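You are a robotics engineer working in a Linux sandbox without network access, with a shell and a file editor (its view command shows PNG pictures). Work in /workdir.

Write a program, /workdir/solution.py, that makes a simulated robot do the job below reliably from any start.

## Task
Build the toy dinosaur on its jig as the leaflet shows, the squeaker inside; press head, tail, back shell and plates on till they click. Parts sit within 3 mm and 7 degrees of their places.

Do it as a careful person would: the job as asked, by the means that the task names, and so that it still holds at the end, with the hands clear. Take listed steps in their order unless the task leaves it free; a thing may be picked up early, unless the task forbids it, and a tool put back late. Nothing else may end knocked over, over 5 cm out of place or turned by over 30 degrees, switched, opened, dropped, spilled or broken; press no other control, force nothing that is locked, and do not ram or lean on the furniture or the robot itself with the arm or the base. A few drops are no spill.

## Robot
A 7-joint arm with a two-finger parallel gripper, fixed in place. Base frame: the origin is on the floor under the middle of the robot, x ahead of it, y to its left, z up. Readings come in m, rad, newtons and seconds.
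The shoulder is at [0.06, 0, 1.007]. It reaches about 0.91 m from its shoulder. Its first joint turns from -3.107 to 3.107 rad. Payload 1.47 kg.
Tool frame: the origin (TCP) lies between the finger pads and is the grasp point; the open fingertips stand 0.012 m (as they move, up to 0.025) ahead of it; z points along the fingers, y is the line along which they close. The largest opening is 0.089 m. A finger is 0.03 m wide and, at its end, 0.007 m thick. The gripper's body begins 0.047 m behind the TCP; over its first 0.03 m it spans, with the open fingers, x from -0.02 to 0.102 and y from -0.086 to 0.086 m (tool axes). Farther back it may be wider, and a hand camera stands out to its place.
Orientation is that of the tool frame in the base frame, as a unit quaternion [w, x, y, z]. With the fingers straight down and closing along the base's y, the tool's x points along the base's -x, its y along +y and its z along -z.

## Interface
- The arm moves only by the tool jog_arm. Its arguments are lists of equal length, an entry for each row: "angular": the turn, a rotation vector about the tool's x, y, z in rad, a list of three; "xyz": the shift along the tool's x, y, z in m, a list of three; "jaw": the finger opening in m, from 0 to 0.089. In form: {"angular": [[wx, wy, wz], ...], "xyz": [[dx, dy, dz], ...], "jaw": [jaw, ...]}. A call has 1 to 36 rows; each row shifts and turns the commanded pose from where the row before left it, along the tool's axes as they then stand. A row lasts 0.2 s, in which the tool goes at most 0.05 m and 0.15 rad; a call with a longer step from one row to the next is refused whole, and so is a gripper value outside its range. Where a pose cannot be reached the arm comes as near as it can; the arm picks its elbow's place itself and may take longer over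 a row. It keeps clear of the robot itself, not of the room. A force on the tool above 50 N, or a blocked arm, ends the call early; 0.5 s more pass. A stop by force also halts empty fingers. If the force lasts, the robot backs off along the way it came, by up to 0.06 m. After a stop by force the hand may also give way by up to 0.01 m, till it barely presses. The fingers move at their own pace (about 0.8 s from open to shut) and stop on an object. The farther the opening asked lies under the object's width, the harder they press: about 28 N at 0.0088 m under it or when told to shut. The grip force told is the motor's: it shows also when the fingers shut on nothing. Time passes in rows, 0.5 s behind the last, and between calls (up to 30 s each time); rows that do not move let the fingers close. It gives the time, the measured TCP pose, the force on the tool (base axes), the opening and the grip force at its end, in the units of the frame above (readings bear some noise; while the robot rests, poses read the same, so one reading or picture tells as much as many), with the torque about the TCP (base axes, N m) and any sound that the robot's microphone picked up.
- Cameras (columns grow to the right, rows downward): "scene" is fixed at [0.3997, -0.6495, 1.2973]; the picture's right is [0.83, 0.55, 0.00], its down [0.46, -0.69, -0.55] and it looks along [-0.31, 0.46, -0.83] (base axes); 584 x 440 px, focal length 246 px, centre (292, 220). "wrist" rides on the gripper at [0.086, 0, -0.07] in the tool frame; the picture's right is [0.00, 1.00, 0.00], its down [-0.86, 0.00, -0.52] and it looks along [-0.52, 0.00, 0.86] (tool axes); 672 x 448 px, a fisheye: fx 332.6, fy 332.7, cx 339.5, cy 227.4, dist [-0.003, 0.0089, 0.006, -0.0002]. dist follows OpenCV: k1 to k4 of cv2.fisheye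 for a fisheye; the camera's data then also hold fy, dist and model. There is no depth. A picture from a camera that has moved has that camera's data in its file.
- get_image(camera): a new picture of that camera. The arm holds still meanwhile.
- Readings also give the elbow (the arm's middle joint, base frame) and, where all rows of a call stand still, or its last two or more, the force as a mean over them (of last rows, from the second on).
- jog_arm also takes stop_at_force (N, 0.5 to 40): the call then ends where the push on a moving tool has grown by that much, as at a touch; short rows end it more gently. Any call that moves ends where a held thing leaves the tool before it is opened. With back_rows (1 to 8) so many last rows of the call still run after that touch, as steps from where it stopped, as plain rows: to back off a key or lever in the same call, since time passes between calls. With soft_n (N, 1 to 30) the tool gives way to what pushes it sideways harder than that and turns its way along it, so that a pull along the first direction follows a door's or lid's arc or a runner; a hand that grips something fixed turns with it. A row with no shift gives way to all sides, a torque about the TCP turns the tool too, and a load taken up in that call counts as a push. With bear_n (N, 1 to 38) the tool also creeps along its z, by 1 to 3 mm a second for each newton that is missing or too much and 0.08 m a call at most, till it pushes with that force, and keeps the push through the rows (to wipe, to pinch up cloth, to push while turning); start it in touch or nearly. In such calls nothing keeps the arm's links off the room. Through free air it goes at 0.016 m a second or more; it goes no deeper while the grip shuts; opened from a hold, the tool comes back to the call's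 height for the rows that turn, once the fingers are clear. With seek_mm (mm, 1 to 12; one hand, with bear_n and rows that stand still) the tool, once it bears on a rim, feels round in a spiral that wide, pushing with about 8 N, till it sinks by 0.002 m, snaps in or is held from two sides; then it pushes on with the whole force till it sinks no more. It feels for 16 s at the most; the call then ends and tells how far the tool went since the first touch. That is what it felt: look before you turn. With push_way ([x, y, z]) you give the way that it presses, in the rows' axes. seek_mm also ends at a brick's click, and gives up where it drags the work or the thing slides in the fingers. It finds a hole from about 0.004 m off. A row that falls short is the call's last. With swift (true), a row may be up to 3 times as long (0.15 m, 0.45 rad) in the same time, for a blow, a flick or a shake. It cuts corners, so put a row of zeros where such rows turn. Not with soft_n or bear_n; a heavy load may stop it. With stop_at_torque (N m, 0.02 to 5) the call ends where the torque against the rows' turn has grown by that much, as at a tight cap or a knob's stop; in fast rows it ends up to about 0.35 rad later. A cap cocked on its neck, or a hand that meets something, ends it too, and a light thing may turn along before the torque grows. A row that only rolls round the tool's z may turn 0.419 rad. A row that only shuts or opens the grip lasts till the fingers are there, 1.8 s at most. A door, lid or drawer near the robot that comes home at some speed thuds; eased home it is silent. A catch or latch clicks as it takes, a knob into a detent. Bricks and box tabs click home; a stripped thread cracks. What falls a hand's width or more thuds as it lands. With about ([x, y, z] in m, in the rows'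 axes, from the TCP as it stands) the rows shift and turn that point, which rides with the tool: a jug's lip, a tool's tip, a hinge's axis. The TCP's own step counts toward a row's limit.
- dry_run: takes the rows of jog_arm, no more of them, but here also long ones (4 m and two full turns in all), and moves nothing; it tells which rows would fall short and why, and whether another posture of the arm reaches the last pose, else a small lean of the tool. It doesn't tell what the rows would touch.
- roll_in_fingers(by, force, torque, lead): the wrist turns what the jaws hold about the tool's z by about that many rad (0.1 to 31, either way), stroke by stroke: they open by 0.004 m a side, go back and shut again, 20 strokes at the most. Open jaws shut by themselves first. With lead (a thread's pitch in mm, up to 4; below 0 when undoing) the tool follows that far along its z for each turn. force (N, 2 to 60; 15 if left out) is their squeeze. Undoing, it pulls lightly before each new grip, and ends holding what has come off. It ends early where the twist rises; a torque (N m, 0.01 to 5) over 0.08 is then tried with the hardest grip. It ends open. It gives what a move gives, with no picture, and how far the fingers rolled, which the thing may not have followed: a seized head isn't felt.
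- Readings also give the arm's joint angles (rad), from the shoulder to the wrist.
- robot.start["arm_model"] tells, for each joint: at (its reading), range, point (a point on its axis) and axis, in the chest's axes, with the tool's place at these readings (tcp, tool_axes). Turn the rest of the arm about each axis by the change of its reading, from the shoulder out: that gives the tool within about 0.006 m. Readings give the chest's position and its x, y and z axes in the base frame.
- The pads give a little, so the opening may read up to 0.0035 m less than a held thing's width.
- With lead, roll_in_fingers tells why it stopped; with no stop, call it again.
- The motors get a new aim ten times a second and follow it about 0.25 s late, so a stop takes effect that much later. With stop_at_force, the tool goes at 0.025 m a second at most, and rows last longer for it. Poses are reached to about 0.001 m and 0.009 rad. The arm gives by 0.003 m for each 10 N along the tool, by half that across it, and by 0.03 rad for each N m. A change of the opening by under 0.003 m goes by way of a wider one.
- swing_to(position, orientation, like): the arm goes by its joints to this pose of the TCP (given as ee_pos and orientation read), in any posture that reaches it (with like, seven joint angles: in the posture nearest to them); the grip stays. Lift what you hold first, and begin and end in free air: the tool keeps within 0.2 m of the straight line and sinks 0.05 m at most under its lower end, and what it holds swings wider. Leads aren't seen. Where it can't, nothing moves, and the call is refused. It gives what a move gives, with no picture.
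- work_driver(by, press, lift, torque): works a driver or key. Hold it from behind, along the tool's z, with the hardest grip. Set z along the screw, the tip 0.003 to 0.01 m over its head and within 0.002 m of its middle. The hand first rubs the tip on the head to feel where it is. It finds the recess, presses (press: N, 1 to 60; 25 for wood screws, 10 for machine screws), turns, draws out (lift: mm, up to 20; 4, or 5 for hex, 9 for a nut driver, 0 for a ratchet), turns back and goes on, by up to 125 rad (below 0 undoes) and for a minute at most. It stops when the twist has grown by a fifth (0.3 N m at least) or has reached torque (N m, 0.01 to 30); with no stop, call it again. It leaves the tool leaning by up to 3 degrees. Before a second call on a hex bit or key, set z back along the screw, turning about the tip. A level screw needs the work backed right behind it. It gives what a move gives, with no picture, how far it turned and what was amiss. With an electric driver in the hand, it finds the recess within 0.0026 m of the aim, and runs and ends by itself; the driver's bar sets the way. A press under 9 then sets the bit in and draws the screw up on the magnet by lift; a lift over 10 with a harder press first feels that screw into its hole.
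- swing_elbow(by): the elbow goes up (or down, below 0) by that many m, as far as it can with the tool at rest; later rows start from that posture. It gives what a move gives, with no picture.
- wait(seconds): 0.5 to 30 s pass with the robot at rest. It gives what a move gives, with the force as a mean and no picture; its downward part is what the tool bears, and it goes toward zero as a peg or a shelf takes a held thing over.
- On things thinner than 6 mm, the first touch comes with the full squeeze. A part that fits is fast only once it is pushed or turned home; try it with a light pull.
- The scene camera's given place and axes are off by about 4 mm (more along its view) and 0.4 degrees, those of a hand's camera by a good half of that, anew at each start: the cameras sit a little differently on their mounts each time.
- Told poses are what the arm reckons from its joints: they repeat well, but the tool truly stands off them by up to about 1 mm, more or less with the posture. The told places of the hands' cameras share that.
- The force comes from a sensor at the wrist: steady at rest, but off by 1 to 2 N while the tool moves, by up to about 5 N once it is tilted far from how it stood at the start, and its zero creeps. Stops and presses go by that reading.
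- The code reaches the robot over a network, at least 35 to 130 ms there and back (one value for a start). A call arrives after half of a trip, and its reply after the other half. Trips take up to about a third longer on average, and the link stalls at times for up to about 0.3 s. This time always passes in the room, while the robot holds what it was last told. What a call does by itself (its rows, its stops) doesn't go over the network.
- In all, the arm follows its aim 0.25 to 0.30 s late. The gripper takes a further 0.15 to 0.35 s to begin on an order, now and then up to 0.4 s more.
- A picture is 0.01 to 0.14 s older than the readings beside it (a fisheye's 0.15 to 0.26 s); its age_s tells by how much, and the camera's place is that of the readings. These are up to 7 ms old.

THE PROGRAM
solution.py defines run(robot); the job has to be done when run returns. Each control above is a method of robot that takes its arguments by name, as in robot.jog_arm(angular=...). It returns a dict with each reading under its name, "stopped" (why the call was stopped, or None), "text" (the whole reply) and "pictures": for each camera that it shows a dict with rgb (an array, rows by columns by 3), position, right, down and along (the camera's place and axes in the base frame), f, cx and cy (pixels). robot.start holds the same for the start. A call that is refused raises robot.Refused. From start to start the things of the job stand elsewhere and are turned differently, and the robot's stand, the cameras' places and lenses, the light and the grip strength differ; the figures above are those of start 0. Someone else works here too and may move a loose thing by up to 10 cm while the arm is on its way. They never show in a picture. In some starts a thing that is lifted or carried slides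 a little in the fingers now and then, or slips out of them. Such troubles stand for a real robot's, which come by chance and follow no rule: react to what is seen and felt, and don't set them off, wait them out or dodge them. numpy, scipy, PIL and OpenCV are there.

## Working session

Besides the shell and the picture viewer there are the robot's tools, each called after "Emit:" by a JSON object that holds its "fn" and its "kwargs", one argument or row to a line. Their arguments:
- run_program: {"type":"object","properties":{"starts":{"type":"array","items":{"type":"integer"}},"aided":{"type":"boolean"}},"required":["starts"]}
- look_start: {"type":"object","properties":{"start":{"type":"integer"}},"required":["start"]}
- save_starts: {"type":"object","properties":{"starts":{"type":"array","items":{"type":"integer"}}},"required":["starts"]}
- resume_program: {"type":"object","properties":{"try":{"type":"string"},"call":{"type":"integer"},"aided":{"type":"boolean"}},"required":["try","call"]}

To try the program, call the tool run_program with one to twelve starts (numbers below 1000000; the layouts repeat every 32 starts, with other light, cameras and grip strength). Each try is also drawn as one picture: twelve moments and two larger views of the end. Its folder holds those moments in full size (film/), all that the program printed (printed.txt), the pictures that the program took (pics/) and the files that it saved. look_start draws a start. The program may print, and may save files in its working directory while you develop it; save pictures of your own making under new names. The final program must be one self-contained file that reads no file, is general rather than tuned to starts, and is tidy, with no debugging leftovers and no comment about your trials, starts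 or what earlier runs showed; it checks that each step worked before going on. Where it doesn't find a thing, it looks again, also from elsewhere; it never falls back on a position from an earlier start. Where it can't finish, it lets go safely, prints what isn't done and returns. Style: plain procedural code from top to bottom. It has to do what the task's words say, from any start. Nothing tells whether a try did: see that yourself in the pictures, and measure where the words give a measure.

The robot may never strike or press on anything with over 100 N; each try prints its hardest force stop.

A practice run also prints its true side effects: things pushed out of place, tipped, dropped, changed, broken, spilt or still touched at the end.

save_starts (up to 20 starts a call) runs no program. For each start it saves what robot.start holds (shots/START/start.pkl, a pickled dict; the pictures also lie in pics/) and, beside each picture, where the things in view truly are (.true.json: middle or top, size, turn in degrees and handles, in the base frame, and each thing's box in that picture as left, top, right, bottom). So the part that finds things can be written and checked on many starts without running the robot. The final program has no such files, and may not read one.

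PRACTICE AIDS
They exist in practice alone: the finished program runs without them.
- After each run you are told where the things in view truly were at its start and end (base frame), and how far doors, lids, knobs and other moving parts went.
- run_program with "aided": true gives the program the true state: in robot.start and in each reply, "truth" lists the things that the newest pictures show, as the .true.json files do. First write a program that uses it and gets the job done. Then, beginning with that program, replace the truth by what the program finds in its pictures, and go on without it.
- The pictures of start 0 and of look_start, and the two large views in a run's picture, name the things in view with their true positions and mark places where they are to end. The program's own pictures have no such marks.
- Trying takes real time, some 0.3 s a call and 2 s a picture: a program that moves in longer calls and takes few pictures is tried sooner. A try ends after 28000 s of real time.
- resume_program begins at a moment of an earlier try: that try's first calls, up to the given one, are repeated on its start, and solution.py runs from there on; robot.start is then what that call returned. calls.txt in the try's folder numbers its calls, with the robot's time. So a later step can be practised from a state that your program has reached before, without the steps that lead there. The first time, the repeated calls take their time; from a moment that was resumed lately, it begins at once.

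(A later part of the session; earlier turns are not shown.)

View /workdir/pics/a.png

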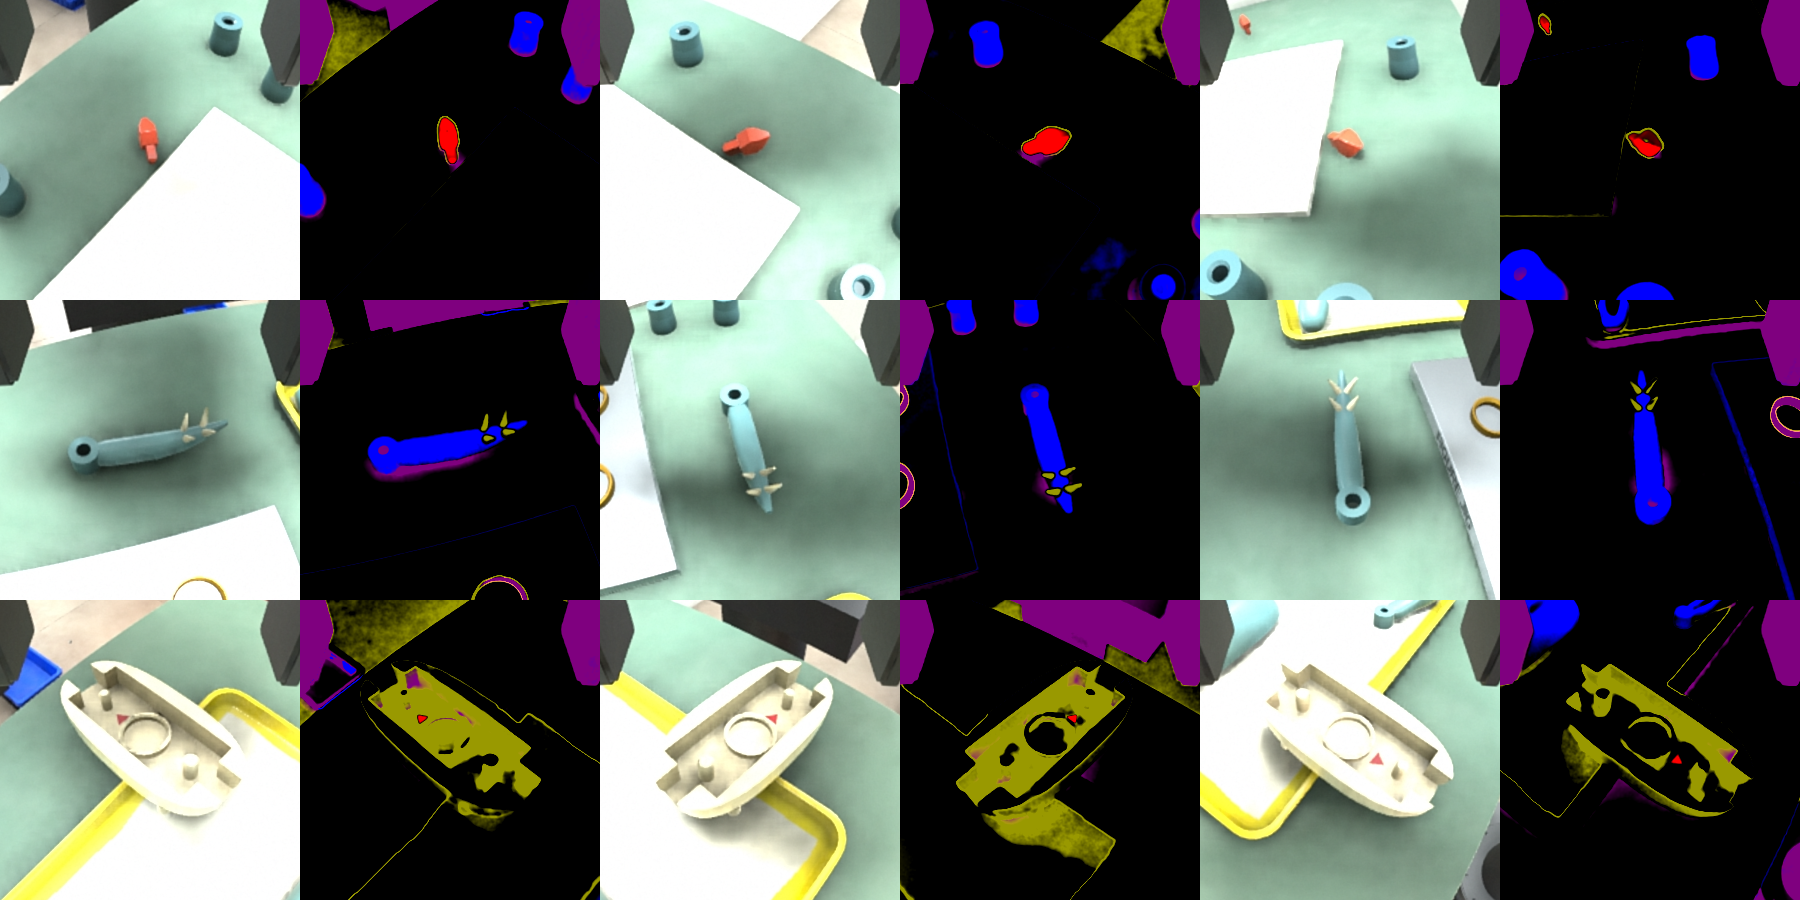

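```bash
cd /workdir && ls -la src dev && wc -l src/*.py && cat mk.sh
```

```text
dev:
total 192
drwxr-xr-x 2 agent agent 4096 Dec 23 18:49 .
drwxr-xr-x 9 agent agent 4096 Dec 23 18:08 ..
-rw-r--r-- 1 agent agent 2989 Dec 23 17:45 b_shapes_old.py
-rw-r--r-- 1 agent agent 8650 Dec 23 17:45 c_vision_old.py
-rw-r--r-- 1 agent agent  441 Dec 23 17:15 e1.py
-rw-r--r-- 1 agent agent 1351 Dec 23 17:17 e2.py
-rw-r--r-- 1 agent agent 1339 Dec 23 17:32 e3.py
-rw-r--r-- 1 agent agent 3172 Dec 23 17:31 f_belly.py
-rw-r--r-- 1 agent agent 2861 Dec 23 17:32 f_belly2.py
-rw-r--r-- 1 agent agent 3403 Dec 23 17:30 f_big.py
-rw-r--r-- 1 agent agent 1333 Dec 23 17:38 f_board.py
-rw-r--r-- 1 agent agent 1311 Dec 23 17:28 f_jig.py
-rw-r--r-- 1 agent agent 2259 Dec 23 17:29 f_small.py
-rw-r--r-- 1 agent agent 2996 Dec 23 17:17 lib0.py
-rw-r--r-- 1 agent agent  788 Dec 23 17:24 mont.py
-rw-r--r-- 1 agent agent  278 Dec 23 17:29 mount2.pkl
-rw-r--r-- 1 agent agent  165 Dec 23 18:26 o1.py
-rw-r--r-- 1 agent agent  780 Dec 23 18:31 o2.py
-rw-r--r-- 1 agent agent  866 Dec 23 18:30 o3.py
-rw-r--r-- 1 agent agent 2193 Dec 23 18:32 o4.py
-rw-r--r-- 1 agent agent  834 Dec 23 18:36 o5.py
-rw-r--r-- 1 agent agent  857 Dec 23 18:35 o6.py
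-rw-r--r-- 1 agent agent  956 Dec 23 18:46 o7.py
-rw-r--r-- 1 agent agent  318 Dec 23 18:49 o8.py
-rw-r--r-- 1 agent agent  449 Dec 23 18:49 o9.py
-rw-r--r-- 1 agent agent  903 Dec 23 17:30 par_back.pkl
-rw-r--r-- 1 agent agent  797 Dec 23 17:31 par_belly.pkl
-rw-r--r-- 1 agent agent 1116 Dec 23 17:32 par_belly2.pkl
-rw-r--r-- 1 agent agent 1039 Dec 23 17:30 par_head.pkl
-rw-r--r-- 1 agent agent 1168 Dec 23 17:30 par_tail.pkl
-rw-r--r-- 1 agent agent 1168 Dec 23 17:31 par_tail2.pkl
-rw-r--r-- 1 agent agent 1535 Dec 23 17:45 t1.py
-rw-r--r-- 1 agent agent  801 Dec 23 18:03 t2.py
-rw-r--r-- 1 agent agent 3660 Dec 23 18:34 vt.py
-rw-r--r-- 1 agent agent 8271 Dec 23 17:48 x1.py
-rw-r--r-- 1 agent agent 1861 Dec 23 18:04 x2.py
-rw-r--r-- 1 agent agent 1555 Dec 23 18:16 x3.py
-rw-r--r-- 1 agent agent  815 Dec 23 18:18 x4.py
-rw-r--r-- 1 agent agent  481 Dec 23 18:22 x5.py
-rw-r--r-- 1 agent agent 1168 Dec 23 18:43 x6.py
-rw-r--r-- 1 agent agent 1071 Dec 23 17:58 xb.py
-rw-r--r-- 1 agent agent 1514 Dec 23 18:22 xd.py
-rw-r--r-- 1 agent agent 4887 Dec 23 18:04 xl.py

src:
total 88
drwxr-xr-x 2 agent agent  4096 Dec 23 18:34 .
drwxr-xr-x 9 agent agent  4096 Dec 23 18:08 ..
-rw-r--r-- 1 agent agent  2468 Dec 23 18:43 0_head.py
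-rw-r--r-- 1 agent agent  1098 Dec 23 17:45 a_geom.py
-rw-r--r-- 1 agent agent  9852 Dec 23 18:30 b_shapes.py
-rw-r--r-- 1 agent agent 14853 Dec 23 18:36 c_vision.py
-rw-r--r-- 1 agent agent  3488 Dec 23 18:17 d_arm.py
-rw-r--r-- 1 agent agent  5144 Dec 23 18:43 e_room.py
-rw-r--r-- 1 agent agent  7491 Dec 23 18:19 f_motion.py
-rw-r--r-- 1 agent agent  7049 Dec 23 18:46 g_survey.py
-rw-r--r-- 1 agent agent  9335 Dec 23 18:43 h_parts.py
-rw-r--r-- 1 agent agent   653 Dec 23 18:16 z_run.py
   52 src/0_head.py
   54 src/a_geom.py
  179 src/b_shapes.py
  282 src/c_vision.py
   69 src/d_arm.py
  110 src/e_room.py
  162 src/f_motion.py
  142 src/g_survey.py
  150 src/h_parts.py
   12 src/z_run.py
 1212 total
#!/bin/sh
# usage: mk.sh [dev file ...]  -> solution.py
cd /workdir; cat src/*.py "$@" > solution.py; python3 -m py_compile solution.py && wc -l solution.py
```

```bash
cd /workdir && cat src/0_head.py src/a_geom.py src/b_shapes.py
```

```text
"""Builds the toy dinosaur on its jig: legs, belly shell, squeaker, head, tail, back shell and five plates.

Everything is found with the wrist camera, by fitting the parts' shapes to the edges in its pictures. Each part is
gripped in a way that suits both where it lies and where it goes, is measured again in the hand, is set in by feel,
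and is checked by sight (and by its click) before the next one is fetched.
"""
import cv2
import numpy as np
from scipy import ndimage
from scipy.spatial import ConvexHull, cKDTree
from scipy.spatial.transform import Rotation

MM = 0.001
UP = np.array([0.0, 0.0, 1.0])

# The toy, in mm. On the jig and on the shells x points to the head.
LEG_SPOTS = ((34.4, 15.7), (34.4, -15.7), (-34.4, 19.2), (-34.4, -19.2))
POST_X = 36.3
RAIL_Y = 58.2
RAIL_SLOTS = (("medium plate", -76.1, 5.45), ("small plate", -38.05, 4.45), ("large plate", 0, 6.45),
              ("small plate", 38.05, 4.45), ("medium plate", 76.1, 5.45))
FLAT_TOPS = {"jig": [(95, 55, 0, 14)], "tray": [(148, 88, 0, 4)], "board": [(100, 85, 0, 6), (95.2, 11.1, RAIL_Y, 18)]}
# What tells one end from the other (red arrow, hole, orange top): its place and radius, and how it shows.
MARKS = {"jig": ((75.6, 0, 14.1), 6, "redness"), "belly": ((22.0, 0, 22.2), 5.5, "redness"),
         "leg": ((0, 0, 28), 7.5, "level"), "squeaker": ((0, 0, 25), 11, "level")}
MARK_CONTRAST = 0.2
PLATES = ("small plate", "medium plate", "large plate")
ROUND = ("leg", "squeaker")
TWO_WAY = PLATES + ("back",)
PARTS_BY_COLOUR = {"teal": ("back", "head", "tail", "leg"), "red": PLATES, "black": ("squeaker",), "cream": ("belly",)}

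# What the big things look like from above: a colour between an outer and an inner oblong (half sizes and y, in mm).
FOOTPRINTS = {"leaflet": [("pale", (208, 15, 15), (0, 0, 0)), ("mat", (235, 22, -5), (214, 50, 46))],
              "tray": [("yellow", (154, 94, 0), (142, 82, 0)), ("pale", (135, 75, 0), (0, 0, 0))],
              "board": [("pale", (98, 83, 0), (0, 0, 0)), ("mat", (115, 100, 0), (103, 88, 0))],
              "jig": [("pale", (93, 53, 0), (0, 0, 0)), ("mat", (110, 70, 0), (98, 58, 0))]}

# The robot.
UPPER_ARM, FOREARM, WRIST_OFFSET, HAND_LENGTH = 0.2977, 0.3512, 0.076, 0.247
UPPER_ARM_BEND, FOREARM_BEND = 0.1773, 0.2225
SHOULDER_HEIGHT = 0.267
WIDE_OPEN = 0.089
SEEN_BOXES = 6
MOUNT_DOUBT = np.array([0.004, 0.004, 0.005, 0.008, 0.008, 0.008])
VIEW_DOUBT = 0.3 * MM

# Maps of the room.
CELL, MAP_CELLS = 0.005, 520

state = {}


# ---------------------------------------------------------------- geometry

def unit(v):
    return v / np.maximum(np.linalg.norm(v, axis=-1, keepdims=True), 1e-12)


def wrap(angle):
    return (angle + np.pi) % (2 * np.pi) - np.pi


def turn(vector):
    return Rotation.from_rotvec(vector).as_matrix()


def turn_vector(R):
    return Rotation.from_matrix(R[:3, :3]).as_rotvec()


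def pose(place=(0, 0, 0), R=np.eye(3)):
    T = np.eye(4)
    T[:3, :3], T[:3, 3] = R, place
    return T


def flat_pose(x, y, z, yaw=0.0):
    return pose((x, y, z), turn(UP * yaw))


def inverse(T):
    return pose(-T[:3, :3].T @ T[:3, 3], T[:3, :3].T)


def carry(T, points):
    return np.asarray(points) @ T[:3, :3].T + T[:3, 3]


def shifted(T, by):
    return pose(T[:3, 3] + by, T[:3, :3])


def heading(T):
    return np.arctan2(T[1, 0], T[0, 0])


def lean(T):
    return np.arccos(np.clip(T[2, 2], -1, 1))


def shortest_turn(a, b):
    """The rotation vector that takes direction a to direction b."""
    axis = np.cross(a, b)
    return unit(axis) * np.arctan2(np.linalg.norm(axis), np.dot(a, b))


# ---------------------------------------------------------------- shapes of the parts (built in mm, kept in m)

def loft(sections, caps=(True, True)):
    """A solid skinned over closed sections with equal numbers of corners."""
    sections = np.asarray(sections, float)
    count, n = sections.shape[:2]
    points, faces = list(sections.reshape(-1, 3)), []
    for i in range(count - 1):
        for j in range(n):
            a, b = i * n + j, i * n + (j + 1) % n
            faces += [(a, b, b + n), (a, b + n, a + n)]
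    if caps[0]:
        faces += [(len(points), (j + 1) % n, j) for j in range(n)]
        points.append(sections[0].mean(0))
    if caps[1]:
        faces += [(len(points), (count - 1) * n + j, (count - 1) * n + (j + 1) % n) for j in range(n)]
        points.append(sections[-1].mean(0))
    return np.array(points), np.array(faces)


def oval(a, b, z, x=0.0, y=0.0, n=24, power=2.0):
    t = (np.arange(n) + 0.5) * 2 * np.pi / n
    c, s = np.cos(t), np.sin(t)
    grow = 1 + np.pi ** 2 / (3 * n ** 2)
    return np.column_stack([x + grow * a * np.sign(c) * np.abs(c) ** (2 / power),
                            y + grow * b * np.sign(s) * np.abs(s) ** (2 / power), np.full(n, z)])


def oblong(a, b, z, x=0.0, y=0.0):
    return np.array([[x + a, y - b, z], [x + a, y + b, z], [x - a, y + b, z], [x - a, y - b, z]], float)


def turned(profile, x=0.0, y=0.0, n=24, caps=(True, True)):
    return loft([oval(r, r, z, x, y, n) for r, z in profile], caps)


def tube(stations, power):
    """A solid along x from stations of (x, half width, lowest z, highest z)."""
    return loft([oval(w, (high - low) / 2, x, 0, (high + low) / 2, 20, power)[:, [2, 0, 1]]
                 for x, w, low, high in stations])


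def block(a, b, low, high, x=0.0, y=0.0):
    return loft([oblong(a, b, low, x, y), oblong(a, b, high, x, y)])


def surface_points(triangles, spacing):
    found = []
    for a, b, c in triangles:
        m, n = (int(np.ceil(np.linalg.norm(side) / (0.7 * spacing))) + 1 for side in (b - a, c - a))
        u, v = np.meshgrid(np.linspace(0, 1, max(m, n)), np.linspace(0, 1, max(m, n)))
        inside = u + v <= 1.0001
        found.append(a + u[inside, None] * (b - a) + v[inside, None] * (c - a))
    found = np.concatenate(found)
    return found[np.unique(np.round(found / spacing), axis=0, return_index=True)[1]]


def make_shape(colour, solids, marks=(), blinds=(), crease=1.2, spacing=2.0):
    """Joins solids, marks (closed lines on an upward face) and blinds (solids that only hide) into one shape."""
    points, edges, sides, triangles = [], [], [], []
    for corners, faces in solids:
        base = len(points)
        points += list(corners)
        triangles.append(corners[faces])
        a, b, c = triangles[-1].transpose(1, 0, 2)
        owners = {}
        for face, normal in zip(faces + base, unit(np.cross(b - a, c - a))):
            for edge in zip(face, np.roll(face, 1)):
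                owners.setdefault(tuple(sorted(edge)), []).append(normal)
        edges += [edge for edge, pair in owners.items() if len(pair) == 2]
        sides += [pair for pair in owners.values() if len(pair) == 2]
    sharp = [np.dot(*pair) < np.cos(crease) for pair in sides]
    for line in marks:
        base = len(points)
        points += list(np.asarray(line, float))
        edges += [(base + j, base + (j + 1) % len(line)) for j in range(len(line))]
        sides += [[UP, UP]] * len(line)
        sharp += [True] * len(line)
    triangles = np.concatenate(triangles + [corners[faces] for corners, faces in blinds])
    points, skin = np.array(points) * MM, surface_points(triangles, spacing) * MM
    low, high = points.min(0), points.max(0)
    axis = np.argmax(high - low)
    cuts = np.linspace(low[axis], high[axis], 4)
    slabs = [skin[(skin[:, axis] > a - spacing * MM) & (skin[:, axis] < b + spacing * MM)] for a, b in zip(cuts, cuts[1:])]
    return {"colour": colour, "points": points, "edges": np.array(edges), "sides": np.array(sides),
            "sharp": np.array(sharp), "triangles": triangles * MM, "skin": skin, "middle": (low + high) / 2,
            "radius": np.linalg.norm(high - low) / 2, "slabs": [slab[ConvexHull(slab).vertices] for slab in slabs]}


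def jig_shape():
    rings = [turned([(15.35, 14), (15.35, 20), (15, 20), (12.65, 18.6), (12.65, 14)], x, y, 28, (False, False))
             for x, y in LEG_SPOTS]
    marks = [oval(r, r, 14.05, x, y, 28) for x, y in LEG_SPOTS for r in (15.5, 12.5)]
    marks.append([(72.7, 5.1, 14.1), (80.7, 0, 14.1), (72.7, -5.1, 14.1)])
    return make_shape(None, [block(95, 55, 0, 14)] + rings, marks, spacing=3)


def belly_wall(side):
    """One of the two walls between the belly shell's hollow and its outside."""
    sections = []
    for z, a, b in ((22, 60.65, 29.2), (27.3, 63, 29.7), (32.7, 63.95, 29.75), (38, 64.5, 29.8)):
        t = np.linspace(np.arcsin((10 / b) ** 1.4), np.pi - np.arcsin((8.5 / b) ** 1.4), 21)
        line = np.column_stack([a * np.sign(np.cos(t)) * np.abs(np.cos(t)) ** (1 / 1.4), b * np.sin(t) ** (1 / 1.4)])
        line = np.vstack([line, [(-48.2, 8.5), (-48.2, 20), (48.2, 20), (48.2, 10)]])
        sections.append(np.column_stack([line * [1, side], np.full(25, z)])[::side])
    points, faces = loft(sections, (False, False))
    top = np.array([(24, 0, 23), (23, 10, 22), (22, 20, 21)] + [(23 - (i >= 10), i, i + 1) for i in range(20)])
    return points, np.vstack([faces, 75 + (top if side > 0 else (24 - top)[:, ::-1])])


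def belly_shape():
    hull = [oval(a, b, z, n=40, power=2.8) for z, a, b in ((8.3, 49.1, 22), (13, 54.7, 26.6), (17, 58.2, 27.85), (22, 60.65, 29.2))]
    solids = [loft(hull, (True, False)), belly_wall(1), belly_wall(-1),
              turned([(15.55, 22), (15.55, 26.85), (13.25, 25), (13.25, 22)], caps=(False, False))]
    solids += [turned([(r, 22), (r, 33), (r - 1, 35.9)], x, 0, 12, (False, True)) for x, r in ((POST_X, 3.4), (-POST_X, 4.5))]
    solids += [turned([(2.9, 0), (4, 1.4), (4, 10)], x, y, 10, (True, False)) for x, y in LEG_SPOTS]
    floor = loft([oval(60, 29, z, power=2.8) for z in (21.8, 21.9)], (False, True))
    return make_shape("cream", solids, [[(19.2, 5, 22.2), (27.1, 0, 22.2), (19.2, -5, 22.2)]], [floor], spacing=2.5)


def back_shape():
    dome = ((6, 64.4, 29.75), (12.4, 64.05, 29.8), (18.8, 62.4, 28.8), (25.2, 59.2, 27.05), (30.5, 54.2, 24.05),
            (34.7, 48, 20.25), (37.9, 42.3, 16), (40.5, 31, 12), (42, 18.3, 6), (42.3, 12, 2))
    marks = [[(s * (x - a), -2.65, inner), (s * (x + a), -2.65, outer), (s * (x + a), 2.65, outer), (s * (x - a), 2.65, inner)]
             for x, a, inner, outer, signs in ((0, 6.3, 42.2, 42.2, (1,)), (23.1, 5.2, 41.9, 41.2, (1, -1)),
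                                               (44.3, 4.2, 38.9, 34.8, (1, -1))) for s in signs]
    lip = block(40, 19.5, 0, 6)
    return make_shape("teal", [loft([oval(a, b, z, n=40, power=2.76) for z, a, b in dome])], marks, [lip], spacing=2.5)


def hub(bore):
    return turned([(bore, 0), (9.55, 0), (9.55, 15), (bore, 15), (bore, 0)], caps=(False, False))


def head_shape():
    stations = ((7, 5.7, 0.4, 14.1), (12, 8.2, 0, 14.8), (22, 9.15, 0, 14.8), (32, 9.4, 0, 15.9), (40, 10.4, 0, 21.3),
                (48, 12.65, 0, 26.5), (52.7, 13.7, 0, 29.9), (66, 13.25, 0, 26), (74, 11.1, 0.9, 20.3),
                (80, 8.75, 1.6, 15.7), (82.9, 5.7, 2.9, 12.7))
    return make_shape("teal", [hub(3.5), tube(stations, 2.9)], crease=1.3)


def tail_shape():
    stations = ((7, 5.5, 0, 13.7), (12, 7.4, 0.2, 14.45), (25, 7.7, 0.5, 14.5), (40, 7.5, 0.8, 14.85), (50, 7.15, 2, 15.8),
                (60, 6.1, 4.6, 17.1), (70, 4.8, 9.7, 19.5), (80, 2.2, 15.6, 24), (88.3, 1, 20, 26))
    spikes = []
    for foot, point in (((62.8, 3.2, 16.6), (64.8, 8.7, 25.5)), ((74.5, 2.6, 19.8), (77, 8.7, 29.5))):
        for side in (1, -1):
            a, b = np.multiply(foot, [1, side, 1]), np.multiply(point, [1, side, 1])
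            corners, faces = turned([(2.3, 0), (0.7, np.linalg.norm(b - a))], n=8)
            spikes.append((corners @ turn(shortest_turn(UP, unit(b - a))).T + a, faces))
    return make_shape("teal", [hub(4.5), tube(stations, 3.0)], blinds=spikes, crease=1.3)


def plate_shape(tab, foot, width, height):
    blade = height - 10
    levels = ((tab - 1.4, 1.1, 0), (tab, 2.5, 1.5), (tab, 2.5, 10.1), (foot, 4.9, 10.1), (width, 4.9, 10 + 0.4 * blade),
              (0.74 * width, 4.35, 10 + 0.66 * blade), (0.85, 1.3, height))
    return make_shape("red", [loft([oblong(*level) for level in levels])], crease=0.5, spacing=1.5)


def build_shapes():
    leg = ((11, 0), (11.95, 1.5), (11.9, 8), (11.2, 14), (10.85, 20), (11.05, 28), (5.7, 28), (4.1, 26.3), (4.1, 14))
    squeaker = turned([(12.1, 0), (13.05, 1), (13.05, 23.9), (12, 25)], n=28)
    rim = [oval(a, b, z, n=56, power=14) for a, b, z in ((148, 88, 0), (155, 95, 14), (149, 89, 14), (141, 81, 4))]
    slots = [oblong(a, 2.95, 18.05, x, RAIL_Y) for kind, x, a in RAIL_SLOTS]
    sheet = loft([oblong(211, 1.5, 0), oblong(211, 1.5, 262, 0, 151)])
    strut = loft([oblong(211, 90, 0, 0, 103), oblong(211, 1, 250, 0, 150)])
    return {
        "jig": jig_shape(), "belly": belly_shape(), "back": back_shape(), "head": head_shape(), "tail": tail_shape(),
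        "leg": make_shape("teal", [turned(leg, n=28)], crease=0.6),
        "squeaker": make_shape("black", [squeaker], [oval(9.55, 9.55, 25.15), oval(2.3, 2.3, 25.15, n=12)], crease=1.3),
        "small plate": plate_shape(4, 4.7, 7.9, 29), "medium plate": plate_shape(5, 6, 9.6, 36),
        "large plate": plate_shape(6, 6.9, 11.1, 43),
        "tray": make_shape("yellow", [loft(rim)], crease=3, spacing=4),
        "board": make_shape(None, [block(100, 85, 0, 6), block(95.2, 11.1, 6.1, 18, 0, RAIL_Y)], slots, spacing=4),
        "leaflet": make_shape(None, [sheet], blinds=[strut], spacing=12),
    }
```

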